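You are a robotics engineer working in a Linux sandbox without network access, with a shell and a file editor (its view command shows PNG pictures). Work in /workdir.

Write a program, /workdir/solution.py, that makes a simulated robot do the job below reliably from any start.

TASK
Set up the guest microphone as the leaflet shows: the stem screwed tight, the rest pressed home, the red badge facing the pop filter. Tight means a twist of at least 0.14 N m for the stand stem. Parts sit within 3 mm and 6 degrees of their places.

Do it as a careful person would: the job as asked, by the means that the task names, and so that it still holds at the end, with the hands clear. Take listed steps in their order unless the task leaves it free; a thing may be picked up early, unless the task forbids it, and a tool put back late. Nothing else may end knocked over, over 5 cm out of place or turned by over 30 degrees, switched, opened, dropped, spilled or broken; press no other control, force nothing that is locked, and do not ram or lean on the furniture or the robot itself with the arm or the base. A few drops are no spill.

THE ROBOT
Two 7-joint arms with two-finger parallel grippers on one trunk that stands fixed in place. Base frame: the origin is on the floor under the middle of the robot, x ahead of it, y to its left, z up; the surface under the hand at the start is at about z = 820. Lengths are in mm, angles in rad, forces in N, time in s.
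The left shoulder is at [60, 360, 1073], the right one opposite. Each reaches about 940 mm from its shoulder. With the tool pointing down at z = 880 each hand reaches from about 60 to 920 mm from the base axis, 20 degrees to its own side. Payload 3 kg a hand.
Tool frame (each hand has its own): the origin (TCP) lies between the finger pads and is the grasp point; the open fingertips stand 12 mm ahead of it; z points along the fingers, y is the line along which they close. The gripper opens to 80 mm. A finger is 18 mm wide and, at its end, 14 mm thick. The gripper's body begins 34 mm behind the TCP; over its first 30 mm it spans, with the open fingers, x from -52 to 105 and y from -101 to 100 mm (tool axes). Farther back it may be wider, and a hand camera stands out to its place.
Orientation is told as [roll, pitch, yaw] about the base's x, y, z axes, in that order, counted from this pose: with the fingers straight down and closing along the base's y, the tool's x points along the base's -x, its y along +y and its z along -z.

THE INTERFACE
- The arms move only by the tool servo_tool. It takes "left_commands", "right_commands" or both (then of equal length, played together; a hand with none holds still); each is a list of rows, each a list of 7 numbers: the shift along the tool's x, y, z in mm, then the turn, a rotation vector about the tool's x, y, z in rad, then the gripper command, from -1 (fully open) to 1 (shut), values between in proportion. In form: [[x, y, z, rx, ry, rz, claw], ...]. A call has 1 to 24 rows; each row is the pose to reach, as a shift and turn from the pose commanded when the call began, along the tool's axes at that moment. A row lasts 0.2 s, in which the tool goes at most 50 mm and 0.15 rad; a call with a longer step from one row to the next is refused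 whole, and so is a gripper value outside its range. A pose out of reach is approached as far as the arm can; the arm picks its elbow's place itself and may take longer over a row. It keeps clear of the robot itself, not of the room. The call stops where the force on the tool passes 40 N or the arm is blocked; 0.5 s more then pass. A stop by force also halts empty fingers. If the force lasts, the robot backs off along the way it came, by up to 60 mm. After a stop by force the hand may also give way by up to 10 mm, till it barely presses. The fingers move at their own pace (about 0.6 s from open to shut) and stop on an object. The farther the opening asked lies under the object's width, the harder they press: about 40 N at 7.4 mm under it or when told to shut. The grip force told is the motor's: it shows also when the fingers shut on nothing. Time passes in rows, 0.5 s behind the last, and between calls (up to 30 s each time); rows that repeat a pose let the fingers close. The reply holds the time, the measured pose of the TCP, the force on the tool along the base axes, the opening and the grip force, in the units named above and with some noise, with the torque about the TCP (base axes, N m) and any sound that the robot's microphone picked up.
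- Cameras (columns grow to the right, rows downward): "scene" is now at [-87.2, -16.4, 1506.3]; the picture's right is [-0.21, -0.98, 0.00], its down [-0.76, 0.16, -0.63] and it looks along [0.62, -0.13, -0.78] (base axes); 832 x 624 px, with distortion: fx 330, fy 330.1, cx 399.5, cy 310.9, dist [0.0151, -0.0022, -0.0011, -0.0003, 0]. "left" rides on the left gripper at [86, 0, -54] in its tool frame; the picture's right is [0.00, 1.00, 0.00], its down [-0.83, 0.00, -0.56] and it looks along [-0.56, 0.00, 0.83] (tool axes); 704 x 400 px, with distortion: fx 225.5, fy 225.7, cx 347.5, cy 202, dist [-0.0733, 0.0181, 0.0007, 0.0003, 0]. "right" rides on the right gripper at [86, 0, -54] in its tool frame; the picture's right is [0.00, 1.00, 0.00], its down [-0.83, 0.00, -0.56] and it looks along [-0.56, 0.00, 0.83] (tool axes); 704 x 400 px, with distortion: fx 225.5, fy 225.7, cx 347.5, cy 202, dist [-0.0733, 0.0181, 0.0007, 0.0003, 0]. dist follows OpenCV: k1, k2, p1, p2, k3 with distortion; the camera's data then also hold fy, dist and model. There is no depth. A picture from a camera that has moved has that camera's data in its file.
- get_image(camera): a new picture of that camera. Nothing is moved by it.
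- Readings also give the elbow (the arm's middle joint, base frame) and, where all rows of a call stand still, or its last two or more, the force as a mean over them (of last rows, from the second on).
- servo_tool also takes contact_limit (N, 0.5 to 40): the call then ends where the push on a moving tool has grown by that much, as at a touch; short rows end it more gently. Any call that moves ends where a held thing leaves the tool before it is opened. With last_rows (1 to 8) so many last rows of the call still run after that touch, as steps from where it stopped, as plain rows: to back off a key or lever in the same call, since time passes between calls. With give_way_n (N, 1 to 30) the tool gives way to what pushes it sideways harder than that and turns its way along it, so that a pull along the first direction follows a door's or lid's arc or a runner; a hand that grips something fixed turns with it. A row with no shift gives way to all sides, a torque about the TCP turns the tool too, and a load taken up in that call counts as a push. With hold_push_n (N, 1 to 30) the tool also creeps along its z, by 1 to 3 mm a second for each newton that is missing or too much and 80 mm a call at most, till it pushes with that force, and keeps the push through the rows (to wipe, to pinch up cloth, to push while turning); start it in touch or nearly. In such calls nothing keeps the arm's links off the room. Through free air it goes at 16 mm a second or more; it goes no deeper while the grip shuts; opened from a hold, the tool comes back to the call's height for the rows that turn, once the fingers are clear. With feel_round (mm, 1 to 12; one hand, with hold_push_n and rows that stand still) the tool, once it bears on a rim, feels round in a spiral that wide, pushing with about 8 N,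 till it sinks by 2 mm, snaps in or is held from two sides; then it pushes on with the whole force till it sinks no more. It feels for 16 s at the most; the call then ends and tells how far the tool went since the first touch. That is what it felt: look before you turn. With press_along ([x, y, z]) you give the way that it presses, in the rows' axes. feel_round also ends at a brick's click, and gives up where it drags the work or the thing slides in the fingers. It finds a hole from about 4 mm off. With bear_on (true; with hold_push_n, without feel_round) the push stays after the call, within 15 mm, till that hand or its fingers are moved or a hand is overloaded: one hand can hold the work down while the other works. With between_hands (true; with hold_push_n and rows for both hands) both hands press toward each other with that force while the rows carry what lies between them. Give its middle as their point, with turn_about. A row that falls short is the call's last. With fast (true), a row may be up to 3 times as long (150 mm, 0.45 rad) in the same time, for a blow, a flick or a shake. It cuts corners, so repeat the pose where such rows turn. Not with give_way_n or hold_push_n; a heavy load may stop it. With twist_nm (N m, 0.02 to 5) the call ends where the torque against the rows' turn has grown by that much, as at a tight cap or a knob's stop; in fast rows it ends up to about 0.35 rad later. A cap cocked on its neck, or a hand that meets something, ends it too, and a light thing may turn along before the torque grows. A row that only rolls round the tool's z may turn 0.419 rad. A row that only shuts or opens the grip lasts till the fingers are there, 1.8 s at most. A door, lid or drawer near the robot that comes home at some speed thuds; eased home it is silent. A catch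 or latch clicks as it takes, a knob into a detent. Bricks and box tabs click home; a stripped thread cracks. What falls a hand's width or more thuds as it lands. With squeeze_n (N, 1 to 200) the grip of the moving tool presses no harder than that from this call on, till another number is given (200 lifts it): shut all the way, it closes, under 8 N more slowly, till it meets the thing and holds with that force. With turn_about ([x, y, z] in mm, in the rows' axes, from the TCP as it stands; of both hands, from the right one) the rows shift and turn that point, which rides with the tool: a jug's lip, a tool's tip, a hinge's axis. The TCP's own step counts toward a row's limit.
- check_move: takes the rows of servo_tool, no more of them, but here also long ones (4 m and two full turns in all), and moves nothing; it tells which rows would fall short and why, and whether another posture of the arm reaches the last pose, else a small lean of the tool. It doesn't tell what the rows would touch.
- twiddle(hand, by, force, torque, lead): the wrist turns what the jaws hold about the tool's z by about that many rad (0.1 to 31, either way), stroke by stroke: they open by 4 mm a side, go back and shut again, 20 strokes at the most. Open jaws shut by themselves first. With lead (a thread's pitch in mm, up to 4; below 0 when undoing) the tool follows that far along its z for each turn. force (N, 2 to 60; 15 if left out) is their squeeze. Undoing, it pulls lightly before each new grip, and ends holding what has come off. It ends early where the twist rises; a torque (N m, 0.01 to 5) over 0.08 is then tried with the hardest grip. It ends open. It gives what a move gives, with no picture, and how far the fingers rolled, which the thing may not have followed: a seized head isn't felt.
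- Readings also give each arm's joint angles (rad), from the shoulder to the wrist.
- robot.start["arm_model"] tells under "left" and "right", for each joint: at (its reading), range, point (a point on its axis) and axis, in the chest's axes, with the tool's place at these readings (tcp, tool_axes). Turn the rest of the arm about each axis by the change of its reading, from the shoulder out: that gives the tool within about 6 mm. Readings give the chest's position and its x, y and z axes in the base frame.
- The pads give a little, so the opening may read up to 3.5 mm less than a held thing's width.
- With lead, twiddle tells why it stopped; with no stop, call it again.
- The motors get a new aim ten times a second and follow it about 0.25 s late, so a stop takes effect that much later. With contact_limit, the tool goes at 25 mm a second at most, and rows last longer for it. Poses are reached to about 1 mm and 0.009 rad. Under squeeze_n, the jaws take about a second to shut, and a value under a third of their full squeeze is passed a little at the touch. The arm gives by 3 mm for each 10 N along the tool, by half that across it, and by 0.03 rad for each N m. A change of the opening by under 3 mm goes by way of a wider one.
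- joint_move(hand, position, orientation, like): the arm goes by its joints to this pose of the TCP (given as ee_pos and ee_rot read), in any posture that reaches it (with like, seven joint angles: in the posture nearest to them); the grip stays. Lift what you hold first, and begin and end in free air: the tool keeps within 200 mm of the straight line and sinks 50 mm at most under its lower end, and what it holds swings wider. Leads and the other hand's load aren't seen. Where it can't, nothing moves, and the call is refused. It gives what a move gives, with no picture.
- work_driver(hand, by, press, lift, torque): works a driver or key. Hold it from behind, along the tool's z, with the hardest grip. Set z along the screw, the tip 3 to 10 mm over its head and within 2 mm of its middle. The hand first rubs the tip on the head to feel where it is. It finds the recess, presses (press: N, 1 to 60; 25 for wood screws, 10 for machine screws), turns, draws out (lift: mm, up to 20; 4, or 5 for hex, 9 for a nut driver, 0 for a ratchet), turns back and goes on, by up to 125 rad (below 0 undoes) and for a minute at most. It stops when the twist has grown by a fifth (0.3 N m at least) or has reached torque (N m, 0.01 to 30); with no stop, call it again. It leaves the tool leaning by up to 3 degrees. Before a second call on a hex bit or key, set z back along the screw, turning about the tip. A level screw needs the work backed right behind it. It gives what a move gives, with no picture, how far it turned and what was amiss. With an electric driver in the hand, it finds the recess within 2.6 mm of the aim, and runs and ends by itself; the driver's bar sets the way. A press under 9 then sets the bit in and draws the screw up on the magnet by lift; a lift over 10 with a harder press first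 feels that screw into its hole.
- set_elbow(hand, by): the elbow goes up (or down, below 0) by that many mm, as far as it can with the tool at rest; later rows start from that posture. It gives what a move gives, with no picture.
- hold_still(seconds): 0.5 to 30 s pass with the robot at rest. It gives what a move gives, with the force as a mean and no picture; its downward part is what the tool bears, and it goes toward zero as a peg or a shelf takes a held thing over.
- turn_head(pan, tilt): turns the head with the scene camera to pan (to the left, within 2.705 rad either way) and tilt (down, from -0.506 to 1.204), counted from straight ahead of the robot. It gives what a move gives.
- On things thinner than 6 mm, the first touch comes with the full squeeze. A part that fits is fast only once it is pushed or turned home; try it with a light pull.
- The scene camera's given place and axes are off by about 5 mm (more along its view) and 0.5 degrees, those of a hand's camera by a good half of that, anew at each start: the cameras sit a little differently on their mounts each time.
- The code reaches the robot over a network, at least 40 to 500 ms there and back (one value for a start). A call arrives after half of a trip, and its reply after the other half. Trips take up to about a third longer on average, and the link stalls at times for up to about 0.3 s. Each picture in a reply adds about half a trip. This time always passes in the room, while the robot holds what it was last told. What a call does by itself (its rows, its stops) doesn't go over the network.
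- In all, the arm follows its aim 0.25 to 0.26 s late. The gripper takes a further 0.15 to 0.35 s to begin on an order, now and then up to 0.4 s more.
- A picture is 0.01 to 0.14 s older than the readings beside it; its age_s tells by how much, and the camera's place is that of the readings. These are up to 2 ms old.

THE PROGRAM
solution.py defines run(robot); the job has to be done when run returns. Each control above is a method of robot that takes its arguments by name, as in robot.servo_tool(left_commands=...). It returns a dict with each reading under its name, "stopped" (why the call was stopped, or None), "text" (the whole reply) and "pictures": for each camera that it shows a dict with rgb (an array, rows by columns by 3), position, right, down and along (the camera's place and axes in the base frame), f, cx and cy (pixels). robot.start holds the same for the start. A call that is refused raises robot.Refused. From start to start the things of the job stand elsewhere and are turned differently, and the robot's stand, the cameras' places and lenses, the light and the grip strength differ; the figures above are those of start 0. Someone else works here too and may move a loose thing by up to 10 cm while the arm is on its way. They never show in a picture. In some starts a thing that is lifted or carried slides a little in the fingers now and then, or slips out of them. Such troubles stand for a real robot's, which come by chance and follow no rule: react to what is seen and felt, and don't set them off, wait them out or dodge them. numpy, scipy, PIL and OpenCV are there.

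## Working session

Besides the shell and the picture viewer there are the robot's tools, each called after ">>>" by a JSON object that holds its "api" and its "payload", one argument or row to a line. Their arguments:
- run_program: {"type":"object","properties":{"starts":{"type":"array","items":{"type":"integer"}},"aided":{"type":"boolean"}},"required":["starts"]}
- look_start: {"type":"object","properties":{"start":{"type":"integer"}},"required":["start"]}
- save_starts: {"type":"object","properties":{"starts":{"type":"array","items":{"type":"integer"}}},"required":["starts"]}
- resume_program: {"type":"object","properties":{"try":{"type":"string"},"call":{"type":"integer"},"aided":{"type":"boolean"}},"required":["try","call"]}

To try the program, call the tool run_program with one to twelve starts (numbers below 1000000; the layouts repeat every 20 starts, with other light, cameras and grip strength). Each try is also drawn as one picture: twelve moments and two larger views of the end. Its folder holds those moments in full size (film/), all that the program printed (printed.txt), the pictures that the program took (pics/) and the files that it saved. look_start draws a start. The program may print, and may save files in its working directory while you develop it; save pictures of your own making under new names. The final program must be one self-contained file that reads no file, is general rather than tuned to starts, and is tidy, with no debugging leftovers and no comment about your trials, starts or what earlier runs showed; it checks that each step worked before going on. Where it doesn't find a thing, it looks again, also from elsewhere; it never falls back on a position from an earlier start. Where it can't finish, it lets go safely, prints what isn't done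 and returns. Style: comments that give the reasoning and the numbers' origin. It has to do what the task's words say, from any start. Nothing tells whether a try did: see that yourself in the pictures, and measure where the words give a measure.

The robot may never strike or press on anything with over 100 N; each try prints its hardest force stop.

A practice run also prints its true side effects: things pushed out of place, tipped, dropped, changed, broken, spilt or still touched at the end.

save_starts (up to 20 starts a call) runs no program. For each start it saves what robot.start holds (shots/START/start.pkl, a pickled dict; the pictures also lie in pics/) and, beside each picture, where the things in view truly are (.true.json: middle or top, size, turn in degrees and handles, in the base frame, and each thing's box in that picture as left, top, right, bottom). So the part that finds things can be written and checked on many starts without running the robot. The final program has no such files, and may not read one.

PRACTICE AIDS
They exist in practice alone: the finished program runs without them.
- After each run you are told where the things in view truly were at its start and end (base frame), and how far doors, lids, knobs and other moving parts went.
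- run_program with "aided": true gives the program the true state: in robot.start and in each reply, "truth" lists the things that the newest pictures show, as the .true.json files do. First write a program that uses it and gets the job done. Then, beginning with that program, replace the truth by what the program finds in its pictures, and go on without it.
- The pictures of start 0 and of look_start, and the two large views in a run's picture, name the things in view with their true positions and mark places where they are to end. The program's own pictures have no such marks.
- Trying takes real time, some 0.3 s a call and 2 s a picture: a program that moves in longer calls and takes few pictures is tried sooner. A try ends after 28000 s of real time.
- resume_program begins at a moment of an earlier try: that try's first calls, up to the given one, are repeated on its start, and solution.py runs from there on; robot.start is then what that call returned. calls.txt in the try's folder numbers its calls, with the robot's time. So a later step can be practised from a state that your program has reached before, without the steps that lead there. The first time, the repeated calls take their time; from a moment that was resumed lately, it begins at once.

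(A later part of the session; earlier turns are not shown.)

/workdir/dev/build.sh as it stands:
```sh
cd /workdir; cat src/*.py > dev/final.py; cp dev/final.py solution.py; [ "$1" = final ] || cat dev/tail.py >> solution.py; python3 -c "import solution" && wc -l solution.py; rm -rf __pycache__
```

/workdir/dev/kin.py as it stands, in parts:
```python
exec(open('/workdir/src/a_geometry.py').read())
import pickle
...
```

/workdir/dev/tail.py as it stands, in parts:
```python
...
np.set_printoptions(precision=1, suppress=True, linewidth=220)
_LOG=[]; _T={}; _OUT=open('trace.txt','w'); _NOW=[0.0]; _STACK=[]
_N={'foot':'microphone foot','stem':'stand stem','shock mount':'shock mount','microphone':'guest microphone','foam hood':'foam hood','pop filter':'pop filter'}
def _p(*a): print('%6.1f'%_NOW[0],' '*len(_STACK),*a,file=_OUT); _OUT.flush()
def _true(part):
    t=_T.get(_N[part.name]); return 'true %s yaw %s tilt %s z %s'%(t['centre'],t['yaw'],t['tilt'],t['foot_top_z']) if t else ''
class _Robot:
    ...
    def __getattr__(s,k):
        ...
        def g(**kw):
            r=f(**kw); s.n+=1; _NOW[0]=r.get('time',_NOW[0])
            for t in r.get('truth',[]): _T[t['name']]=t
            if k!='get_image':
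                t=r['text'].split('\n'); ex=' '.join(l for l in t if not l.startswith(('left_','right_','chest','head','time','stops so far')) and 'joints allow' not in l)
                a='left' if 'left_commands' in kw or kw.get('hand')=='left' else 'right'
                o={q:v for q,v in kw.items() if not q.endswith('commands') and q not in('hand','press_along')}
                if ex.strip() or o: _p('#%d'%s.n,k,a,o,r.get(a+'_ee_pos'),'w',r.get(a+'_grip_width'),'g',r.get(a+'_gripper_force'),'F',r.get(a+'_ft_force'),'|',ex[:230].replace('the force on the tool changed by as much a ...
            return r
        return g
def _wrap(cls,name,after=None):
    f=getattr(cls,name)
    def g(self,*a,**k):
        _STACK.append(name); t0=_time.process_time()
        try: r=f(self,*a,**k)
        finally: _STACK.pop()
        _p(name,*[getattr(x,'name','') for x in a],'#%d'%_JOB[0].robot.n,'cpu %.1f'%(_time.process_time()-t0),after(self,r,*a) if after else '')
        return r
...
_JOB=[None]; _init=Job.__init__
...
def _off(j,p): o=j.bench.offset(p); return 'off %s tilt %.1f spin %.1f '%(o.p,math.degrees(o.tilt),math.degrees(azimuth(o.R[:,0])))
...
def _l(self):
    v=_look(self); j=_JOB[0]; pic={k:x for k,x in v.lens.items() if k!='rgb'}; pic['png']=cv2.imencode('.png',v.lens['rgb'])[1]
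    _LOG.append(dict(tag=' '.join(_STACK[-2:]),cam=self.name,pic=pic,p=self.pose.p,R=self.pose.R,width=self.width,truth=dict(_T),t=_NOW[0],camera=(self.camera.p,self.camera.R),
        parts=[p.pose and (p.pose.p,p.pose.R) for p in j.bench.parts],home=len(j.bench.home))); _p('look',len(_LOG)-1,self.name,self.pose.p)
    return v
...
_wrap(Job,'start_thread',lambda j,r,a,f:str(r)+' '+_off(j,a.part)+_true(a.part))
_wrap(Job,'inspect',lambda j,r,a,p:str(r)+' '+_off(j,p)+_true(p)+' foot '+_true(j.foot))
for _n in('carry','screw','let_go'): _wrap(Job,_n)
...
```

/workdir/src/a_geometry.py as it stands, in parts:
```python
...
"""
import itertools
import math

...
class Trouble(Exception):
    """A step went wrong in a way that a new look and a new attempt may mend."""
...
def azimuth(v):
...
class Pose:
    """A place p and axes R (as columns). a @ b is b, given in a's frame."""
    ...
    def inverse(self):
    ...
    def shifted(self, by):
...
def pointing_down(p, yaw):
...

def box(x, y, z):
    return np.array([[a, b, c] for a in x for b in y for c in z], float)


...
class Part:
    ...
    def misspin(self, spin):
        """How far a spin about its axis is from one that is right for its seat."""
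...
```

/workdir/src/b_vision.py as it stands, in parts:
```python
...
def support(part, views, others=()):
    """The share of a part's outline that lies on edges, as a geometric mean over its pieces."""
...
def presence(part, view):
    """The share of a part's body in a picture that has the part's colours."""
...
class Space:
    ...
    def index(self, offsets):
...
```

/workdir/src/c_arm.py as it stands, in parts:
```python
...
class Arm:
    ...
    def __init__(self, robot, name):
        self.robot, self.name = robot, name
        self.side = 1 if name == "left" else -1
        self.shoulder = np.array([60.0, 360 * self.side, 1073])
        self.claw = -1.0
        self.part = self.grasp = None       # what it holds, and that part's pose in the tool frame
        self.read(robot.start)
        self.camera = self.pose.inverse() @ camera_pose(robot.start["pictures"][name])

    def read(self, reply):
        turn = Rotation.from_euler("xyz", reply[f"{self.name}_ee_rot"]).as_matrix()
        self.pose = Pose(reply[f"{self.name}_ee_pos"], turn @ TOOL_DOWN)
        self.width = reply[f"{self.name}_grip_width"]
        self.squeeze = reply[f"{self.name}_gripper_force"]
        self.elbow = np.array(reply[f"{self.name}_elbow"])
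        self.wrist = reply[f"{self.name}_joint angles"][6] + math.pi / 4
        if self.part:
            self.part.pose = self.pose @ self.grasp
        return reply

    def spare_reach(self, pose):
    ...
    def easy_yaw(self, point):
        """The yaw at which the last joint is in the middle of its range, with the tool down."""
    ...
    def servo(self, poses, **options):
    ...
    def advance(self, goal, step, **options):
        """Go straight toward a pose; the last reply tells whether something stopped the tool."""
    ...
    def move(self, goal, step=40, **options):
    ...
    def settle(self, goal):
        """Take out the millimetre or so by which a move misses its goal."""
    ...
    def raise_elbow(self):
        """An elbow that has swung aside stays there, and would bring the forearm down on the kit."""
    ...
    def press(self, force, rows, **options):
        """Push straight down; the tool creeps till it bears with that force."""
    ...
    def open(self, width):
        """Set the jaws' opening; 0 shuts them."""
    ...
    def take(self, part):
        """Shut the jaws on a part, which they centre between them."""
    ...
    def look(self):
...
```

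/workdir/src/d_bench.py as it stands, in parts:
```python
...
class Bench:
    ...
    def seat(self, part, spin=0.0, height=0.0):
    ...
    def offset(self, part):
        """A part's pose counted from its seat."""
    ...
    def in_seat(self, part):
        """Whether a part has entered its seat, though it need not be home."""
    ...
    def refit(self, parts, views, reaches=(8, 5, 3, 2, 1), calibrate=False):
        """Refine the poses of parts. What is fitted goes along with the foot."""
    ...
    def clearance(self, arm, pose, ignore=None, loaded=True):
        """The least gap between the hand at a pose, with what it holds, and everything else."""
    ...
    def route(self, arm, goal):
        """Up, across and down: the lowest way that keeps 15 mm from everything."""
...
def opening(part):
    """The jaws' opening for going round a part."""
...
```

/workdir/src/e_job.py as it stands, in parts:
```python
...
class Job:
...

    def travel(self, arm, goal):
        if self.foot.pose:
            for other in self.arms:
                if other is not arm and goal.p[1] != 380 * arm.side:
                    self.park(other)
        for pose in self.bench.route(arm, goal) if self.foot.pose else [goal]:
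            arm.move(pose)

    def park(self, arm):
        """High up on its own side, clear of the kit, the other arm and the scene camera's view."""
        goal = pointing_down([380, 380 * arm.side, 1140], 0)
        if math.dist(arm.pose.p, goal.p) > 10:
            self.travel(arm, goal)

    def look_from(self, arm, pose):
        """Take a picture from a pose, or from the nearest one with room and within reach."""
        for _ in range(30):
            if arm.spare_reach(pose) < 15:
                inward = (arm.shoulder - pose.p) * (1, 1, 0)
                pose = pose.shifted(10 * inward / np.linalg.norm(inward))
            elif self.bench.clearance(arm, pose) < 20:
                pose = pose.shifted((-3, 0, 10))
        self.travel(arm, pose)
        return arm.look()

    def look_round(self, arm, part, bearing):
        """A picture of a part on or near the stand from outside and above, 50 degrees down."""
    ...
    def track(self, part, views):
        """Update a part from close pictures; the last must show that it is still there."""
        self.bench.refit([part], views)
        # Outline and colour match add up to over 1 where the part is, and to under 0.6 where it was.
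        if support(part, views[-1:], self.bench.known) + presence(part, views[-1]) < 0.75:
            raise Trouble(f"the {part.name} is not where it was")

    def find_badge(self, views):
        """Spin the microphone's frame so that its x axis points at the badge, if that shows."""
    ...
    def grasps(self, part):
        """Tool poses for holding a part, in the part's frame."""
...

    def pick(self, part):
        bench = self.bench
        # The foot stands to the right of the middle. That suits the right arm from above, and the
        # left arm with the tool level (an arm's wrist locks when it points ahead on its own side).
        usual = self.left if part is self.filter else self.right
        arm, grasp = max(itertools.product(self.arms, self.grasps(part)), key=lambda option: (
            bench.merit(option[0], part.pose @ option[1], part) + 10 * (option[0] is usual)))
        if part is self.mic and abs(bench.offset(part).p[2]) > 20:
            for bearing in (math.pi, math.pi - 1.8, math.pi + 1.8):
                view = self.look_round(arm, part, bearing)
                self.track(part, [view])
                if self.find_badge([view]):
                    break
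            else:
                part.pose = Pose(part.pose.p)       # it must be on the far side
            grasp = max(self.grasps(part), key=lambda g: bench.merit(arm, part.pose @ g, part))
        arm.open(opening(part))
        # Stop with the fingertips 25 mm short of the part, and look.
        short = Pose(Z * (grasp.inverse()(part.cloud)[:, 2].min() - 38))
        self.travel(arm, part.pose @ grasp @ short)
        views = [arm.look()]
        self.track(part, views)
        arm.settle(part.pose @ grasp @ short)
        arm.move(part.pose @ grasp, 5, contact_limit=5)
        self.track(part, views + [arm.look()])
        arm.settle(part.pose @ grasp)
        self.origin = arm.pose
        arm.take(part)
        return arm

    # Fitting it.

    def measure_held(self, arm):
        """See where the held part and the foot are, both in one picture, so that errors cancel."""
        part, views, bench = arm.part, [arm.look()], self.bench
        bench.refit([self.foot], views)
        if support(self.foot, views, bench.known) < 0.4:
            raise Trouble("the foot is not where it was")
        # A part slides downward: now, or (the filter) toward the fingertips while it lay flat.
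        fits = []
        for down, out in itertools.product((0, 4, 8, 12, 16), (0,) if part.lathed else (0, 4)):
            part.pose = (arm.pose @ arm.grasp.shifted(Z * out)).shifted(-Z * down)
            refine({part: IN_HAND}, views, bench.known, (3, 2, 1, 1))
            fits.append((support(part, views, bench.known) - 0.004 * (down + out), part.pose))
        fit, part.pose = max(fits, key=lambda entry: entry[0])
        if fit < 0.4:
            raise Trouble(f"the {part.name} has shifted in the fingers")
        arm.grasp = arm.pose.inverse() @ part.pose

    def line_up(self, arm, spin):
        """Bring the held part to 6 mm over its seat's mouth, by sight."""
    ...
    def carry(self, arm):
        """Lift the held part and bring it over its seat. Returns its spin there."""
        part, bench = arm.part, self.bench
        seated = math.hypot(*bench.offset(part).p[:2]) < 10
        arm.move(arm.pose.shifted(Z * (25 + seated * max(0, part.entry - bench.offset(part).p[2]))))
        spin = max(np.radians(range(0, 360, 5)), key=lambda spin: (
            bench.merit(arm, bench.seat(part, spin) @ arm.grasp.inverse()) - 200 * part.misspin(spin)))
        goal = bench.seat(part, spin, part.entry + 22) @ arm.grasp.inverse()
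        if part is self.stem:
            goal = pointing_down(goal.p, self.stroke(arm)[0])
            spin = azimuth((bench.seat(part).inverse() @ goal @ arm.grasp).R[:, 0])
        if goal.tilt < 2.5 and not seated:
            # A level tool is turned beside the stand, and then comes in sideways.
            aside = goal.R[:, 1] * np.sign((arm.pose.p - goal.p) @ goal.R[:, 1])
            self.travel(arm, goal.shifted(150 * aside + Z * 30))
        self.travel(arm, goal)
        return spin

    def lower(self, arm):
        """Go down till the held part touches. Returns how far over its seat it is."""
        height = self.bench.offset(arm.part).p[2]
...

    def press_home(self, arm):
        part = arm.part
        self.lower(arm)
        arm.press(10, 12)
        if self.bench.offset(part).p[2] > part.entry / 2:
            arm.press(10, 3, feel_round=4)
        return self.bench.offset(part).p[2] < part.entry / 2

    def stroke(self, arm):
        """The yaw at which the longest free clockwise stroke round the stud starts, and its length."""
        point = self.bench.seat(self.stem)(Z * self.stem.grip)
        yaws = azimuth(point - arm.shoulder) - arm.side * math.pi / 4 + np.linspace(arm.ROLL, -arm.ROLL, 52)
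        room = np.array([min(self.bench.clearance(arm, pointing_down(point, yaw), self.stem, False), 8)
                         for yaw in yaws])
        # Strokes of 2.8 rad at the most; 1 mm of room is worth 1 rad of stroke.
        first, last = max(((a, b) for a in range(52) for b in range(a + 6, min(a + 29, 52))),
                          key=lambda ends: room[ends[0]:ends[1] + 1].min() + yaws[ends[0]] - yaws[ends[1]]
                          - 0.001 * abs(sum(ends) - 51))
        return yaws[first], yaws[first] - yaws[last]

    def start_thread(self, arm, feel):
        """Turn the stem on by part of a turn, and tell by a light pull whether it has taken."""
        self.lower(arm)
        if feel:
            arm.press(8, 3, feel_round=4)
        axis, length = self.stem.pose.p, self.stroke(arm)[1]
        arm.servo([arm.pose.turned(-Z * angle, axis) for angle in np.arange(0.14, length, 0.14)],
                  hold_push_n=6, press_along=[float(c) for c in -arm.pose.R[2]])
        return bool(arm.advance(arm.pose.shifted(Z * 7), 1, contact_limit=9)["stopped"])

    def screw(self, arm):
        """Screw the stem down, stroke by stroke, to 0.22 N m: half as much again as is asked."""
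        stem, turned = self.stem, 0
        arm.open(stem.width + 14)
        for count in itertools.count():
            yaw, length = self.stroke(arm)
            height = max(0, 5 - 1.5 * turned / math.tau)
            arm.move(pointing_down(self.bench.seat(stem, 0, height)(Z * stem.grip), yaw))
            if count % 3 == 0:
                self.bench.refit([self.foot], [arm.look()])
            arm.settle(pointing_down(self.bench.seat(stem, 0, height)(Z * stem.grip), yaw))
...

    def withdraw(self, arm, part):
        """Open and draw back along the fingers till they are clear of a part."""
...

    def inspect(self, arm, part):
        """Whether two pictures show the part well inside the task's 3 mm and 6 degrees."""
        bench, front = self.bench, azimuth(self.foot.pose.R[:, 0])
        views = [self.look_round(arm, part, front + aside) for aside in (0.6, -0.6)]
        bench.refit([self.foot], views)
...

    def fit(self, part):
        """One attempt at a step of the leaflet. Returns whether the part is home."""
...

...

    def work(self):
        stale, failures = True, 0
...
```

```bash
cd /workdir && python3 - <<'EOF'
def sub(f,a,b):
    s=open(f).read(); assert s.count(a)==1,(f,a,s.count(a)); open(f,'w').write(s.replace(a,b))
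def cut(f,a,b,new):
    s=open(f).read(); i=s.index(a); j=s.index(b,i); open(f,'w').write(s[:i]+new+s[j:])
e='src/e_job.py'
cut(e,"    def travel(","    def look_from(",'''    def travel(self, arm, goal):
        """Go to a pose round everything known, with the other hand out of the way."""
        if math.dist(goal.p, arm.rest.p) > 1:
            self.park(self.right if arm is self.left else self.left)
        for pose in self.bench.route(arm, goal) if self.foot.pose else [goal]:
            arm.raise_elbow()
            arm.move(pose)
        arm.raise_elbow()

    def park(self, arm):
        if arm.pose.tilt < 2.6:
            self.travel(arm, self.beside(arm, arm.pose))
            self.travel(arm, hanging(arm.pose))
        if math.dist(arm.pose.p, arm.rest.p) > 10:
            self.travel(arm, arm.rest)

    def beside(self, arm, pose):
        """Where a tool that works level can be swung up or down: away from the stand, on its own side."""
        place = (*(self.foot.pose.p[:2] + (-70, 190 * arm.side)), max(pose.p[2] + 30, 1000))
        return Pose(place, pose.R)

''')
sub('src/c_arm.py','''        self.claw = -1.0
''','''        # High up on its own side: clear of the kit, the other arm and the scene camera's view.
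        self.rest = pointing_down([380, 380 * self.side, 1140], 0)
        self.claw = -1.0
''')
sub('src/a_geometry.py','''def box(x, y, z):''','''def hanging(tool):
    """A tool's pose after it has been swung to point down, about the line along which it closes."""
    return pointing_down(tool.p, azimuth(tool.R[:, 1]) - math.pi / 2)


def box(x, y, z):''')
sub(e,'''        # Outline and colour match add up to over 1 where the part is, and to under 0.6 where it was.
        if support(part, views[-1:], self.bench.known) + presence(part, views[-1]) < 0.75:
''','''        # Outline and colour match add up to over 1 where the part is, and to under 0.6 where it
        # was. A part that is just being moved still has the colour, but not the outline.
        outline = support(part, views[-1:], self.bench.known)
        if 0 < outline < 0.33 or outline + presence(part, views[-1]) < 0.75:
''')
cut(e,"    def pick(self, part):","    # Fitting it.",'''    def choose_grasp(self, part):
        """The arm and the grasp that serve best, both for taking a part and for seating it."""
        bench = self.bench
        # The foot stands to the right of the middle. That suits the right arm from above, and the
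        # left arm with the tool level (an arm's wrist locks when it points ahead on its own side).
        usual = self.left if part is self.filter else self.right

        def merit(option):
            arm, grasp = option
            seating = 2 * bench.merit(arm, bench.seat(part) @ grasp, part) if part is self.mic else 0
            return bench.merit(arm, part.pose @ grasp, part) + seating + 10 * (arm is usual)

        return max(itertools.product(self.arms, self.grasps(part)), key=merit)

    def seek_badge(self, arm):
        """Look from up to three sides, 120 degrees apart; each picture takes in 140 degrees."""
        for turn in (0, -2.1, 2.1):
            view = self.look_round(arm, self.mic, arm.easy_yaw(self.mic.pose.p) + math.pi + turn)
            self.track(self.mic, [view])
            if self.find_badge([view]):
                return
        raise Trouble("the badge was not seen")

    def pick(self, part):
        if part is self.mic:
            self.seek_badge(self.choose_grasp(part)[0])
        arm, grasp = self.choose_grasp(part)
        arm.open(opening(part))
        # Stop with the fingertips 25 mm short of the part, and look.
        short = Pose(Z * (grasp.inverse()(part.cloud)[:, 2].min() - 38))
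        self.travel(arm, part.pose @ grasp @ short)
        views = [arm.look()]
        self.track(part, views)
        arm.settle(part.pose @ grasp @ short)
        arm.move(part.pose @ grasp, 5, contact_limit=5)
        self.track(part, views + [arm.look()])
        arm.settle(part.pose @ grasp)
        self.origin = arm.pose
        arm.take(part)
        return arm

''')
sub(e,'''        arm.grasp = arm.pose.inverse() @ part.pose

    def line_up''','''        if part is self.mic:
            self.find_badge(views)
        arm.grasp = arm.pose.inverse() @ part.pose

    def line_up''')
sub(e,'''        if support(self.foot, views, bench.known) < 0.4:''','''        if 0 < support(self.foot, views, bench.known) < 0.4:''')
cut(e,"        goal = bench.seat(part, spin, part.entry + 22) @ arm.grasp.inverse()","    def lower(",'''        goal = bench.seat(part, spin, part.entry + 18) @ arm.grasp.inverse()
        if part is self.stem:
            goal = pointing_down(goal.p, self.sector(arm, 2.0)[0])
            spin = azimuth((bench.seat(part).inverse() @ goal @ arm.grasp).R[:, 0])
        if goal.tilt < 2.6 and not seated:
            self.travel(arm, hanging(self.beside(arm, goal)))
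            self.travel(arm, self.beside(arm, goal))
        self.travel(arm, goal)
        return spin

''')
cut(e,"    def press_home(","    def withdraw(",'''    def press_home(self, arm):
        """Push the held part home. Returns whether it went in."""
        part, bench = arm.part, self.bench
        self.lower(arm)
        arm.press(10, 12)
        if bench.offset(part).p[2] > part.entry / 2:
            self.measure_held(arm)      # it may be home after all, having slid
        if bench.offset(part).p[2] > part.entry / 2:
            arm.press(10, 3, feel_round=4)
        return bench.offset(part).p[2] < part.entry / 2

    def sector(self, arm, longest):
        """The first yaw and the length of a clockwise stroke round the stud that has room."""
        point = self.bench.seat(self.stem)(Z * self.stem.grip)
        yaws = arm.easy_yaw(point) + np.linspace(arm.ROLL, -arm.ROLL, 50)       # 0.1 rad apart
        room = np.array([min(self.bench.clearance(arm, pointing_down(point, yaw), loaded=False,
                                                  ignore=self.stem), 15) for yaw in yaws])
        # 4 mm of room are worth 1 rad of stroke, and the wrist is best kept near its middle.
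        first, last = max(((a, b) for a in range(50) for b in range(a + 11, 50) if b - a <= 10 * longest),
                          key=lambda ends: room[ends[0]:ends[1] + 1].min() + 0.4 * (ends[1] - ends[0])
                          - 0.01 * abs(sum(ends) - 49))
        return yaws[first], yaws[first] - yaws[last]

    def start_thread(self, arm, feel):
        """Turn the stem on by part of a turn, and tell by a light pull whether it has taken."""
        self.lower(arm)
        if feel:
            arm.press(8, 3, feel_round=4)
        axis, length = self.stem.pose.p, self.sector(arm, 2.0)[1]
        arm.servo([arm.pose.turned(-Z * angle, axis) for angle in np.arange(0.14, length, 0.14)],
                  hold_push_n=6, press_along=[float(c) for c in -arm.pose.R[2]])
        return bool(arm.advance(arm.pose.shifted(Z * 7), 1, contact_limit=9)["stopped"])

    def screw(self, arm):
        """Screw the stem down to 0.22 N m: half as much again as is asked.

        Told to turn by 3 rad, the wrist makes strokes of 1.05 rad from where it stands. The thread
        has a pitch of 1.5 mm and takes four turns.
        """
        stem, bench = self.stem, self.bench
        arm.open(stem.width + 14)
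        for turned in range(0, 60, 3):
            place = Pose(Z * (stem.grip + max(0, 5 - 1.5 * turned / math.tau)))
            yaw = self.sector(arm, 1.3)[0] - 0.1
            arm.move(pointing_down((bench.seat(stem) @ place).p, yaw))
            if turned % 6 == 0:
                bench.refit([self.foot], [arm.look()])
            arm.settle(pointing_down((bench.seat(stem) @ place).p, yaw))
            reply = arm.read(self.robot.twiddle(hand=arm.name, by=3.0, force=20, torque=0.22, lead=1.5))
            if "rose to the torque asked" in reply["text"]:
                stem.pose = bench.seat(stem)
                return
            if "nothing" in reply["text"]:
                break
        raise Trouble("the stem does not screw on")

''')
sub(e,"    def inspect(self, arm, part):","    def inspect(self, part):")
sub(e,"self.look_round(arm, part, front + aside) for aside in (0.6, -0.6)]","self.look_round(self.right, part, front + aside) for aside in (0.6, -0.6)]")
cut(e,"    def fit(self, part):","    def work(",'''    def insert(self, arm):
        """Carry the held part to its seat and put it in."""
        part, spin = arm.part, self.carry(arm)
        for again in range(3):
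            self.line_up(arm, spin)
            if self.start_thread(arm, again) if part is self.stem else self.press_home(arm):
                return
            arm.move(self.bench.seat(part, spin, part.entry + 10) @ arm.grasp.inverse())
        raise Trouble(f"the {part.name} does not go in")

    def fit(self, part):
        """One attempt at a step of the leaflet. Returns whether the part is home."""
        bench = self.bench
        if not part.pose:
            raise Trouble(f"the {part.name} was not found")
        arm = self.pick(part)
        # A part that has dropped into its seat the right way round need only be pushed or turned home.
        if not bench.in_seat(part) or part.misspin(azimuth(bench.offset(part).R[:, 0])) > 0.04:
            self.insert(arm)
        elif part is not self.stem:
            arm.press(10, 16)
        if part is self.stem:
            self.screw(arm)
        self.withdraw(arm, part)
        return self.inspect(part)

    def let_go(self):
        """Put back what is still held, open, and draw back from whatever has dropped."""
        for arm in self.arms:
            part, way = arm.part, []
            if part and arm.squeeze > 5 and arm.width > 4:
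                # It may hang lower than it did, so it is set down by touch.
                with contextlib.suppress(Trouble):
                    way = self.bench.route(arm, self.origin.shifted(Z * 40))
            arm.part = None
            if way and not any(arm.advance(pose, 25, contact_limit=10)["stopped"] for pose in way):
                arm.advance(self.origin, 4, contact_limit=4)
            if part or self.bench.clearance(arm, arm.pose) < 15:
                arm.open(max(arm.width + 14, opening(part or self.stem)))
                arm.advance(arm.pose @ Pose(-Z * 70), 20)
            if part:
                # Till it is found again, the hands keep clear of it where it would stand highest.
                part.pose = self.bench.seat(part, 0, part.entry)

''')
sub('src/a_geometry.py',"import itertools\n","import contextlib\nimport itertools\n")
t='dev/tail.py'
cut(t,"                t=r['text'].split","            return r\n        return g",'''                t=r['text'].split('\\n'); ex=' '.join(l for l in t if not l.startswith(('left_','right_','chest','head','time','stops so far')) and 'joints allow' not in l and 'hardest' not in l)
                a='left' if 'left_commands' in kw or kw.get('hand')=='left' else 'right'
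                o=' '.join('%s=%s'%(q[:7],v) for q,v in kw.items() if not q.endswith('commands') and q not in('hand','press_along','force','torque','lead'))
                ex=ex.replace('the force on the tool changed by as much as was asked; the commanded pose now lies on the row\\'s line, as far along as the tool got','touch')
                J=np.array(r[a+'_joint angles']); print('%6.1f #%d'%(_NOW[0],s.n),k,a,o,r[a+'_ee_pos'],np.round(np.degrees(r[a+'_ee_rot'])),J,r[a+'_elbow'],r[a+'_grip_width'],r[a+'_gripper_force'],r[a+'_ft_force'],ex,file=_ALL,flush=True)
                if ex.strip() or k!='servo_tool': _p('#%d'%s.n,k[:7],a[0],o,r.get(a+'_ee_pos'),'y%.0f'%math.degrees(r[a+'_ee_rot'][2]),'w',r.get(a+'_grip_width'),'|',ex[:200])
''')
sub(t,"_NOW=[0.0];","_ALL=open('all.txt','w'); _NOW=[0.0];")
sub(t,"; _p('look',len(_LOG)-1,self.name,self.pose.p)","")
sub(t,"'#%d'%_JOB[0].robot.n,'cpu %.1f'%(_time.process_time()-t0),","'#%d L%d'%(_JOB[0].robot.n,len(_LOG)-1),")
sub(t,"lambda j,r,a,p:str(r)+' '+_off(j,p)","lambda j,r,p:str(r)+' '+_off(j,p)")
sub(t,"return 'true %s yaw %s tilt %s z %s'%(t['centre'],t['yaw'],t['tilt'],t['foot_top_z']) if t else ''","return 'T[%.0f %.0f %.0f] y%.0f t%.0f'%(*t['centre'],t['yaw'],t['tilt']) if t else ''")
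EOF
sh dev/build.sh
```

```text
1138 solution.py
```

>>> {"api": "run_program", "payload": {
  "starts": [100,101,110,117,119,102],
  "aided": true
}}

```text
start 100: the program ran to its end; ended at 489 s after 279 calls; force stops 0; side effects: none; picture: runs/023_start100/film.png
truly, at the start (base frame, mm): guest microphone middle [403.0, -289.0, 884.0], turned -73.0 degrees; stand stem middle [358.0, -223.0, 855.0], turned -69.0 degrees; shock mount middle [526.0, -36.0, 845.0], turned -77.0 degrees; foam hood middle [414.0, -388.0, 851.0], turned 108.0 degrees; pop filter middle [462.0, 80.0, 827.0], turned -90.0 degrees; microphone foot middle [470.0, -165.0, 845.0], turned -90.0 degrees; water jug middle [630.0, 230.0, 925.0], turned -90.0 degrees; leaflet middle [698.0, -130.0, 953.0], turned -91.0 degrees; spray bottle trigger middle [222.0, -645.0, 1045.0], turned to -0.0 degrees (shut 0.0, open 20.0); teaspoon middle [420.0, 220.0, 827.0], turned -5.0 degrees; mug middle [315.0, -660.0, 867.0], turned 110.0 degrees; mug middle [430.0, 320.0, 867.0], turned 180.0 degrees; spray bottle middle [185.0, -645.0, 955.0], turned -180.0 degrees; script sheet middle [455.0, -720.0, 820.0], its own corners [[369.0, -815.0, 820.0], [516.0, -833.0, 821.0], [541.0, -625.0, 820.0], [394.0, -607.0, 820.0]], 100% lying open; cards drawer middle [463.0, -136.0, 691.0], slid to 0.0 (shut 0.0, open 300.0)
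truly, at the end (base frame, mm): guest microphone middle [470.0, -166.0, 988.0], turned -90.0 degrees; stand stem middle [470.0, -166.0, 882.0], turned -177.0 degrees; shock mount middle [470.0, -166.0, 929.0], turned -73.0 degrees; foam hood middle [470.0, -166.0, 1034.0], turned 116.0 degrees; pop filter middle [414.0, -166.0, 954.0], turned -90.0 degrees; mug middle [430.0, 320.0, 867.0], turned 180.0 degrees; spray bottle trigger middle [222.0, -645.0, 1045.0], turned to -0.0 degrees (shut 0.0, open 20.0); teaspoon middle [420.0, 220.0, 827.0], turned -5.0 degrees; kettle switch middle [563.0, 513.0, 858.0], turned to 0.0 degrees (shut 0.0, open 14.0); water jug middle [630.0, 230.0, 925.0], turned -90.0 degrees; microphone foot middle [470.0, -166.0, 845.0], turned -90.0 degrees; spray bottle middle [185.0, -645.0, 955.0], turned -180.0 degrees; kettle middle [660.0, 537.0, 934.0], turned -90.0 degrees; mug middle [315.0, -660.0, 867.0], turned 110.0 degrees; on air switch middle [808.0, -515.0, 1120.0], turned to -0.0 degrees (shut 0.0, open 24.0); kettle base plug middle [808.0, 380.0, 980.0], turned -90.0 degrees
truly, parts that move: spray bottle trigger turns from 0 (shut) to 20 (open) degrees: -0 at the start, -0 to -0 on the way, -0 at the end; cards drawer slides from 0 (shut) to 300 (open) mm: 0 at the start, 0 to 0 on the way, 0 at the end; kettle lid turns from 0 (shut) to 82 (open) degrees: -0 at the start, -0 to -0 on the way, -0 at the end; kettle switch turns from 0 (shut) to 14 (open) degrees: 0 at the start, 0 to 0 on the way, 0 at the end; on air switch turns from 0 (shut) to 24 (open) degrees: -0 at the start, -0 to -0 on the way, -0 at the end; cleaning drawer slides from 0 (shut) to 300 (open) mm: 0 at the start, 0 to 0 on the way, 0 at the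 end; stationery drawer slides from 0 (shut) to 300 (open) mm: 0 at the start, 0 to 0 on the way, 0 at the end
Trying again: the pop filter is not firmly in the fingers.
The microphone is set up.

start 101: the program ran to its end; ended at 493 s after 221 calls; force stops 0; side effects: none; picture: runs/023_start101/film.png
truly, at the start (base frame, mm): guest microphone middle [392.0, -263.0, 884.0], turned -100.0 degrees; stand stem middle [359.0, 56.0, 855.0], turned 56.0 degrees; shock mount middle [535.0, -218.0, 845.0], turned -82.0 degrees; foam hood middle [497.0, -305.0, 851.0], turned -86.0 degrees; pop filter middle [476.0, 184.0, 827.0], turned -89.0 degrees; microphone foot middle [470.0, -65.0, 845.0], turned -90.0 degrees; leaflet middle [699.0, -65.0, 953.0], turned -90.0 degrees; succulent middle [710.0, -130.0, 1374.0], turned -90.0 degrees; teaspoon middle [420.0, 320.0, 827.0], turned -5.0 degrees; tumbler middle [700.0, 100.0, 1368.0], turned -90.0 degrees; spray bottle trigger middle [222.0, -545.0, 1045.0], turned to -0.0 degrees (shut 0.0, open 20.0); script sheet middle [455.0, -620.0, 820.0], its own corners [[369.0, -715.0, 820.0], [516.0, -733.0, 821.0], [541.0, -525.0, 820.0], [394.0, -507.0, 820.0]], 100% lying open; tumbler middle [700.0, 200.0, 1368.0], turned -90.0 degrees; mug middle [315.0, -560.0, 867.0], turned 110.0 degrees; water jug middle [630.0, 330.0, 925.0], turned -90.0 degrees; cards drawer middle [463.0, -36.0, 691.0], slid to 0.0 (shut 0.0, open 300.0)
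truly, at the end (base frame, mm): guest microphone middle [469.0, -64.0, 988.0], turned -91.0 degrees; stand stem middle [469.0, -64.0, 882.0], turned 100.0 degrees; shock mount middle [469.0, -64.0, 929.0], turned 48.0 degrees; foam hood middle [469.0, -64.0, 1034.0], turned -98.0 degrees; pop filter middle [413.0, -64.0, 954.0], turned -90.0 degrees; spray bottle trigger middle [222.0, -545.0, 1045.0], turned to -0.0 degrees (shut 0.0, open 20.0); mug middle [430.0, 420.0, 867.0], turned 180.0 degrees; teaspoon middle [420.0, 320.0, 827.0], turned -5.0 degrees; water jug middle [630.0, 330.0, 925.0], turned -90.0 degrees; spray bottle middle [185.0, -545.0, 955.0], turned -180.0 degrees; mug middle [315.0, -560.0, 867.0], turned 110.0 degrees; script sheet middle [455.0, -620.0, 820.0], its own corners [[369.0, -715.0, 820.0], [516.0, -733.0, 821.0], [541.0, -525.0, 820.0], [394.0, -507.0, 820.0]], 100% lying open; kettle switch middle [563.0, 613.0, 858.0], turned to 0.0 degrees (shut 0.0, open 14.0); mug middle [730.0, 370.0, 1369.0], turned 140.0 degrees; mug middle [685.0, 555.0, 1369.0], turned -110.0 degrees; tumbler middle [700.0, 200.0, 1368.0], turned -90.0 degrees
truly, parts that move: spray bottle trigger turns from 0 (shut) to 20 (open) degrees: -0 at the start, -0 to -0 on the way, -0 at the end; cards drawer slides from 0 (shut) to 300 (open) mm: 0 at the start, 0 to 0 on the way, 0 at the end; kettle switch turns from 0 (shut) to 14 (open) degrees: 0 at the start, 0 to 0 on the way, 0 at the end; kettle lid turns from 0 (shut) to 82 (open) degrees: -0 at the start, -0 to -0 on the way, -0 at the end; on air switch turns from 0 (shut) to 24 (open) degrees: -0 at the start, -0 to -0 on the way, -0 at the end; cleaning drawer slides from 0 (shut) to 300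 (open) mm: 0 at the start, 0 to 0 on the way, 0 at the end; stationery drawer slides from 0 (shut) to 300 (open) mm: 0 at the start, 0 to 0 on the way, 0 at the end
Trying again: the shock mount is not where it was.
The microphone is set up.

start 110: the program ran to its end; ended at 620 s after 353 calls; force stops 0; side effects: none; picture: runs/023_start110/film.png
truly, at the start (base frame, mm): guest microphone middle [394.0, -239.0, 884.0], turned 91.0 degrees; stand stem middle [442.0, 48.0, 855.0], turned -177.0 degrees; shock mount middle [521.0, 59.0, 845.0], turned -100.0 degrees; foam hood middle [506.0, -197.0, 851.0], turned 141.0 degrees; pop filter middle [475.0, 169.0, 827.0], turned -80.0 degrees; tumbler middle [700.0, 200.0, 1368.0], turned -90.0 degrees; water jug middle [630.0, 330.0, 925.0], turned -90.0 degrees; tumbler middle [700.0, 100.0, 1368.0], turned -90.0 degrees; teaspoon middle [420.0, 320.0, 827.0], turned -5.0 degrees; succulent middle [710.0, -130.0, 1374.0], turned -90.0 degrees; mug middle [430.0, 420.0, 867.0], turned 180.0 degrees; mug middle [730.0, 370.0, 1369.0], turned 140.0 degrees; leaflet middle [701.0, -45.0, 953.0], turned -90.0 degrees; microphone foot middle [470.0, -65.0, 845.0], turned -90.0 degrees; script sheet middle [455.0, -620.0, 820.0], its own corners [[369.0, -715.0, 820.0], [515.0, -733.0, 821.0], [541.0, -525.0, 820.0], [394.0, -507.0, 820.0]], 100% lying open; spray bottle trigger middle [222.0, -545.0, 1045.0], turned to -0.0 degrees (shut 0.0, open 20.0)
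truly, at the end (base frame, mm): guest microphone middle [470.0, -65.0, 988.0], turned -90.0 degrees; stand stem middle [470.0, -65.0, 882.0], turned -92.0 degrees; shock mount middle [470.0, -65.0, 929.0], turned -95.0 degrees; foam hood middle [470.0, -65.0, 1034.0], turned 131.0 degrees; pop filter middle [414.0, -65.0, 954.0], turned -89.0 degrees; spray bottle trigger middle [222.0, -545.0, 1045.0], turned to -0.0 degrees (shut 0.0, open 20.0); mug middle [430.0, 420.0, 867.0], turned 180.0 degrees; teaspoon middle [420.0, 320.0, 827.0], turned -5.0 degrees; spray bottle middle [185.0, -545.0, 955.0], turned 180.0 degrees; water jug middle [630.0, 330.0, 925.0], turned -90.0 degrees; mug middle [315.0, -560.0, 867.0], turned 110.0 degrees; script sheet middle [455.0, -620.0, 820.0], its own corners [[369.0, -715.0, 820.0], [515.0, -733.0, 821.0], [541.0, -525.0, 820.0], [394.0, -507.0, 820.0]], 100% lying open; kettle switch middle [564.0, 612.0, 858.0], turned to 0.0 degrees (shut 0.0, open 14.0); mug middle [730.0, 370.0, 1369.0], turned 140.0 degrees; tumbler middle [700.0, 200.0, 1368.0], turned -90.0 degrees; mug middle [685.0, 555.0, 1369.0], turned -110.0 degrees
truly, parts that move: spray bottle trigger turns from 0 (shut) to 20 (open) degrees: -0 at the start, -0 to -0 on the way, -0 at the end; kettle switch turns from 0 (shut) to 14 (open) degrees: 0 at the start, 0 to 0 on the way, 0 at the end; kettle lid turns from 0 (shut) to 82 (open) degrees: -0 at the start, -0 to -0 on the way, -0 at the end; cards drawer slides from 0 (shut) to 300 (open) mm: 0 at the start, 0 to 0 on the way, 0 at the end; on air switch turns from 0 (shut) to 24 (open) degrees: -0 at the start, -0 to -0 on the way, -0 at the end; cleaning drawer slides from 0 (shut) to 300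 (open) mm: 0 at the start, 0 to 0 on the way, 0 at the end; stationery drawer slides from 0 (shut) to 300 (open) mm: 0 at the start, 0 to 0 on the way, 0 at the end
Trying again: the foam hood is not firmly in the fingers.
Trying again: the foam hood is not where it was.
Trying again: the pop filter is not firmly in the fingers.
The microphone is set up.

start 117: the program ran to its end; ended at 829 s after 411 calls; force stops 3, the hardest at 46 N; side effects: none; picture: runs/023_start117/film.png
truly, at the start (base frame, mm): guest microphone middle [530.0, -186.0, 884.0], turned -75.0 degrees; stand stem middle [687.0, -173.0, 855.0], turned 126.0 degrees; shock mount middle [636.0, 56.0, 845.0], turned -82.0 degrees; foam hood middle [665.0, -246.0, 851.0], turned 22.0 degrees; pop filter middle [622.0, 174.0, 827.0], turned -93.0 degrees; spray bottle trigger middle [372.0, -545.0, 1045.0], turned to -0.0 degrees (shut 0.0, open 20.0); mug middle [465.0, -560.0, 867.0], turned 110.0 degrees; spray bottle middle [335.0, -545.0, 955.0], turned 180.0 degrees; microphone foot middle [620.0, -65.0, 845.0], turned -90.0 degrees; teaspoon middle [570.0, 320.0, 827.0], turned -5.0 degrees; script sheet middle [605.0, -620.0, 820.0], its own corners [[519.0, -715.0, 820.0], [665.0, -733.0, 821.0], [691.0, -525.0, 820.0], [544.0, -507.0, 820.0]], 100% lying open; water jug middle [780.0, 330.0, 925.0], turned -90.0 degrees; mug middle [580.0, 420.0, 867.0], turned 180.0 degrees; on air switch middle [958.0, -415.0, 1120.0], turned to -0.0 degrees (shut 0.0, open 24.0); tumbler middle [850.0, 100.0, 1368.0], turned -90.0 degrees; coaster middle [455.0, -675.0, 823.0], turned -73.0 degrees
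truly, at the end (base frame, mm): guest microphone middle [620.0, -65.0, 988.0], turned -92.0 degrees; stand stem middle [620.0, -65.0, 882.0], turned -38.0 degrees; shock mount middle [620.0, -65.0, 929.0], turned -17.0 degrees; foam hood middle [620.0, -65.0, 1034.0], turned 29.0 degrees; pop filter middle [563.0, -166.0, 836.0], turned -9.0 degrees; spray bottle trigger middle [372.0, -545.0, 1045.0], turned to -0.0 degrees (shut 0.0, open 20.0); spray bottle middle [335.0, -545.0, 955.0], turned 180.0 degrees; mug middle [465.0, -560.0, 867.0], turned 110.0 degrees; mug middle [580.0, 420.0, 867.0], turned 180.0 degrees; teaspoon middle [570.0, 320.0, 827.0], turned -5.0 degrees; tumbler middle [330.0, -635.0, 866.0], turned -90.0 degrees; coaster middle [455.0, -675.0, 823.0], turned -73.0 degrees
truly, parts that move: spray bottle trigger turns from 0 (shut) to 20 (open) degrees: -0 at the start, -0 to -0 on the way, -0 at the end; on air switch turns from 0 (shut) to 24 (open) degrees: -0 at the start, -0 to -0 on the way, -0 at the end; cards drawer slides from 0 (shut) to 300 (open) mm: 0 at the start, 0 to 0 on the way, 0 at the end; cleaning drawer slides from 0 (shut) to 300 (open) mm: 0 at the start, 0 to 0 on the way, 0 at the end; stationery drawer slides from 0 (shut) to 300 (open) mm: 0 at the start, 0 to 0 on the way, 0 at the end
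Trying again: the pop filter is not firmly in the fingers.
Trying again: the pop filter was not found.
Trying again: the pop filter is not where it was.
Trying again: the pop filter is not where it was.
Trying again: the right hand was stopped on its way.
Trying again: the right hand was stopped on its way.
Trying again: the right hand was stopped on its way.
Not fitted: pop filter.

start 119: the program ran to its end; ended at 790 s after 379 calls; force stops 0; side effects: none; picture: runs/023_start119/film.png
truly, at the start (base frame, mm): guest microphone middle [451.0, -101.0, 884.0], turned 45.0 degrees; stand stem middle [642.0, -267.0, 855.0], turned -116.0 degrees; shock mount middle [502.0, 5.0, 845.0], turned -97.0 degrees; foam hood middle [572.0, -307.0, 851.0], turned -15.0 degrees; pop filter middle [570.0, 124.0, 827.0], turned -95.0 degrees; teaspoon middle [520.0, 270.0, 827.0], turned -5.0 degrees; mug middle [530.0, 370.0, 867.0], turned 180.0 degrees; water jug middle [730.0, 280.0, 925.0], turned -90.0 degrees; microphone foot middle [570.0, -115.0, 845.0], turned -90.0 degrees; spray bottle trigger middle [322.0, -595.0, 1045.0], turned to -0.0 degrees (shut 0.0, open 20.0); leaflet middle [802.0, -124.0, 953.0], turned -90.0 degrees; succulent middle [810.0, -180.0, 1374.0], turned -90.0 degrees; tumbler middle [800.0, 150.0, 1368.0], turned -90.0 degrees; tumbler middle [800.0, 50.0, 1368.0], turned -90.0 degrees; mug middle [415.0, -610.0, 867.0], turned 110.0 degrees; spray bottle middle [285.0, -595.0, 955.0], turned -180.0 degrees
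truly, at the end (base frame, mm): guest microphone middle [570.0, -115.0, 988.0], turned -90.0 degrees; stand stem middle [570.0, -115.0, 882.0], turned -72.0 degrees; shock mount middle [570.0, -115.0, 929.0], turned -87.0 degrees; foam hood middle [570.0, -115.0, 1034.0], turned -27.0 degrees; pop filter middle [529.0, -116.0, 954.0], turned -91.0 degrees; spray bottle trigger middle [322.0, -595.0, 1045.0], turned to -0.0 degrees (shut 0.0, open 20.0); mug middle [530.0, 370.0, 867.0], turned 180.0 degrees; spray bottle middle [285.0, -595.0, 955.0], turned -180.0 degrees; mug middle [415.0, -610.0, 867.0], turned 110.0 degrees; teaspoon middle [520.0, 270.0, 827.0], turned -5.0 degrees; tumbler middle [280.0, -685.0, 866.0], turned -90.0 degrees; water jug middle [730.0, 280.0, 925.0], turned -90.0 degrees; kettle switch middle [663.0, 563.0, 858.0], turned to 0.0 degrees (shut 0.0, open 14.0); microphone foot middle [570.0, -115.0, 845.0], turned -90.0 degrees
truly, parts that move: spray bottle trigger turns from 0 (shut) to 20 (open) degrees: -0 at the start, -0 to -0 on the way, -0 at the end; kettle switch turns from 0 (shut) to 14 (open) degrees: 0 at the start, 0 to 0 on the way, 0 at the end; cards drawer slides from 0 (shut) to 300 (open) mm: 0 at the start, 0 to 0 on the way, 0 at the end; on air switch turns from 0 (shut) to 24 (open) degrees: -0 at the start, -0 to -0 on the way, -0 at the end; cleaning drawer slides from 0 (shut) to 300 (open) mm: 0 at the start, 0 to 0 on the way, 0 at the end; stationery drawer slides from 0 (shut) to 300 (open) mm: 0 at the start, 0 to 0 on the way, 0 at the end
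Trying again: the microphone was not found.
Trying again: the pop filter is not on its seat.
Trying again: the pop filter was not found.
Trying again: the pop filter was not found.
Trying again: the pop filter was not found.
Trying again: the pop filter was not found.
Trying again: the pop filter was not found.
Trying again: the pop filter was not found.
Trying again: the pop filter was not found.
Not fitted: pop filter.

start 102: the program ran to its end; ended at 418 s after 240 calls; force stops 0; side effects: none; picture: runs/023_start102/film.png
truly, at the start (base frame, mm): guest microphone middle [639.0, -248.0, 884.0], turned -27.0 degrees; stand stem middle [606.0, 45.0, 855.0], turned 83.0 degrees; shock mount middle [760.0, 63.0, 845.0], turned 106.0 degrees; foam hood middle [773.0, -227.0, 851.0], turned -142.0 degrees; pop filter middle [700.0, 178.0, 827.0], turned -92.0 degrees; spray bottle trigger middle [472.0, -545.0, 1045.0], turned to -0.0 degrees (shut 0.0, open 20.0); teaspoon middle [670.0, 320.0, 827.0], turned -5.0 degrees; mug middle [680.0, 420.0, 867.0], turned 180.0 degrees; spray bottle middle [435.0, -545.0, 955.0], turned 180.0 degrees; mug middle [565.0, -560.0, 867.0], turned 110.0 degrees; microphone foot middle [720.0, -65.0, 845.0], turned -90.0 degrees; succulent middle [960.0, -130.0, 1374.0], turned -90.0 degrees
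truly, at the end (base frame, mm): guest microphone middle [639.0, -248.0, 884.0], turned -27.0 degrees; stand stem middle [597.0, 49.0, 887.0], turned 76.0 degrees; shock mount middle [760.0, 63.0, 845.0], turned 106.0 degrees; foam hood middle [773.0, -227.0, 851.0], turned -142.0 degrees; pop filter middle [700.0, 178.0, 827.0], turned -92.0 degrees; spray bottle trigger middle [472.0, -545.0, 1045.0], turned to -0.0 degrees (shut 0.0, open 20.0); spray bottle middle [435.0, -545.0, 955.0], turned 180.0 degrees; mug middle [565.0, -560.0, 867.0], turned 110.0 degrees; tumbler middle [430.0, -635.0, 866.0], turned -90.0 degrees; mug middle [680.0, 420.0, 867.0], turned 180.0 degrees; cleaning cloth middle [252.0, -627.0, 821.0], its own corners [[143.0, -527.0, 821.0], [156.0, -734.0, 821.0], [355.0, -723.0, 821.0], [342.0, -517.0, 822.0]], 100% lying open; teaspoon middle [670.0, 320.0, 827.0], turned -5.0 degrees
truly, parts that move: spray bottle trigger turns from 0 (shut) to 20 (open) degrees: -0 at the start, -0 to -0 on the way, -0 at the end; cards drawer slides from 0 (shut) to 300 (open) mm: 0 at the start, 0 to 0 on the way, 0 at the end; on air switch turns from 0 (shut) to 24 (open) degrees: -0 at the start, -0 to -0 on the way, -0 at the end; cleaning drawer slides from 0 (shut) to 300 (open) mm: 0 at the start, 0 to 0 on the way, 0 at the end
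Trying again: the foot is not where it was.
Trying again: the foot was not found.
Trying again: the right hand was stopped on its way.
Trying again: the right hand was stopped on its way.
Trying again: the foot is not where it was.
Trying again: the foot is not where it was.
Trying again: the stem is not firmly in the fingers.
Trying again: the right hand was stopped on its way.
Not fitted: stem, shock mount, microphone, foam hood, pop filter.
```

```bash
cd /workdir && cut -c1-200 runs/023_start102/trace.txt | grep -v "NONE\|^          [smfp][hiao][ocap]" | head -42
```

```text
  27.0  survey  #18 L5 back 132 cams [ 85.9  -1.2 -53.8] [ 87.3  -0.7 -56.7]
          stem at [604.5  45.1 855.6] tilt 0.1 spin 0.1 T[606 45 855] y83 t0
  38.5   track stem  #21 L6 stem at [606.4  45.  855.7] tilt 0.2 spin -0.0 T[606 45 855] y83 t0 sup 0.68 pres 0.79
  44.1   track stem  #25 L7 stem at [606.5  45.2 856.1] tilt 0.3 spin -0.3 T[606 45 855] y83 t0 sup 0.64 pres 0.85
  47.2  pick stem #27 L7 right yaw -1 w 24.5 g 36 clear 22
  50.4  carry right #29 L7 
  50.4  measure_held right #30 L8 off [-0.3  0.3 27.4] tilt 0.3 spin -130.6 in hand [-0.1  0.   0.4] stem at [719.8 -64.9 909.1] tilt 0.1 spin 49.0 T[719 -66 909] y132 t0
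  53.5  measure_held right #34 L9 off [ 0.7  0.4 15.9] tilt 0.1 spin -130.6 in hand [-0.1  0.1  0.3] stem at [719.2 -65.4 897.7] tilt 0.4 spin 48.8 T[719 -66 897] y132 t0
  57.3    #37 servo_t r contact=4 [720.2, -64.8, 891.2] y49 w 24.5 | stopped in row 5 (right hand): touch
  57.3   lower right #37 L9 off [-0.4 -0.4  6.6] tilt 0.0 spin -130.6 T[720 -65 888] y132 t0
  62.4  start_thread right  #39 L9 False off [-1.1  0.9  6. ] tilt 0.6 spin 133.2 T[720 -65 887] y36 t0
  65.5   TROUBLE the foot is not where it was | foot T[718 -65 862] y-30 t0
  77.2   #45 servo_t r contact=4 [605.5, 46.2, 891.1] y-0 w 24.4 | stopped in row 4 (right hand): touch
  79.9  let_go #47 L10 
 107.4   TROUBLE the foot was not found | foot T[605 46 845] y-80 t0
 107.4  let_go #63 L16 
 122.8   #67 turn_he r pan=-0.18920062382698205 tilt=0.8 [377.6, -379.3, 1142.6] y-0 w 79.7 | 
 143.8  survey  #81 L22 back 176 cams [ 87.   -0.8 -53.1] [ 86.8  -0.7 -55.9]
          stem at [603.7  48.1 874.1] tilt 5.1 spin -171.2 T[605 46 887] y82 t0
 152.3   track stem  #84 L23 stem at [603.5  46.5 875.8] tilt 5.7 spin -170.8 T[605 46 887] y82 t0 sup 0.51 pres 0.66
 158.7   #88 servo_t r contact=5 [604.1, 46.2, 889.0] y-3 w 52.1 | stopped in row 15 (right hand): touch
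 158.7   TROUBLE the right hand was stopped on its way | 
 161.4  let_go #90 L23 
 167.7   #93 set_elb r by=300 [380.0, -378.7, 1140.9] y-0 w 66.1 | right hand out of reach, approached as far as the arm can: row 1
 189.3  survey  #107 L29 back 176 cams [ 86.1  -1.2 -54.3] [ 87.4  -0.2 -55.5]
          stem at [604.5  46.8 887.8] tilt 0.2 spin -170.4 T[605 46 887] y82 t0
 197.6   track stem  #110 L30 stem at [603.9  47.3 882.9] tilt 5.7 spin -170.4 T[605 46 887] y82 t0 sup 0.59 pres 0.80
 202.9   #112 servo_t r contact=5 [603.4, 47.0, 888.8] y-2 w 52.1 | stopped in row 15 (right hand): touch
 202.9   TROUBLE the right hand was stopped on its way | 
 205.6  let_go #114 L30 
 211.2   #117 set_elb r by=300 [379.7, -380.0, 1140.2] y-0 w 66.1 | right hand out of reach, approached as far as the arm can: row 1
 234.2  survey  #131 L36 back 176 cams [ 85.2  -0.9 -54.5] [ 87.5  -1.1 -55.7]
          stem at [605.1  46.2 887.8] tilt 0.4 spin -170.7 T[605 46 887] y82 t0
 242.0   track stem  #134 L37 stem at [600.2  46.7 888.5] tilt 9.0 spin -171.2 T[605 46 887] y82 t0 sup 0.64 pres 0.82
 247.8   track stem  #138 L38 stem at [601.8  46.5 888. ] tilt 13.0 spin -170.8 T[605 46 887] y82 t0 sup 0.58 pres 0.66
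 251.5  pick stem #141 L38 right yaw -3 w 24.6 g 36 clear 31
 254.8  carry right #143 L38 
 254.8   TROUBLE the foot is not where it was | foot T[614 57 873] y-23 t13
 262.7  let_go #148 L39 
 291.1  survey  #164 L45 back 176 cams [ 85.4  -0.5 -54.4] [ 87.7   0.1 -55.8]
          stem at [602.5  46.4 888. ] tilt 0.6 spin -172.8 T[603 46 887] y82 t0
 298.2   track stem  #167 L46 stem at [597.8  46.9 888.8] tilt 8.9 spin -172.2 T[603 46 887] y82 t0 sup 0.63 pres 0.85
```

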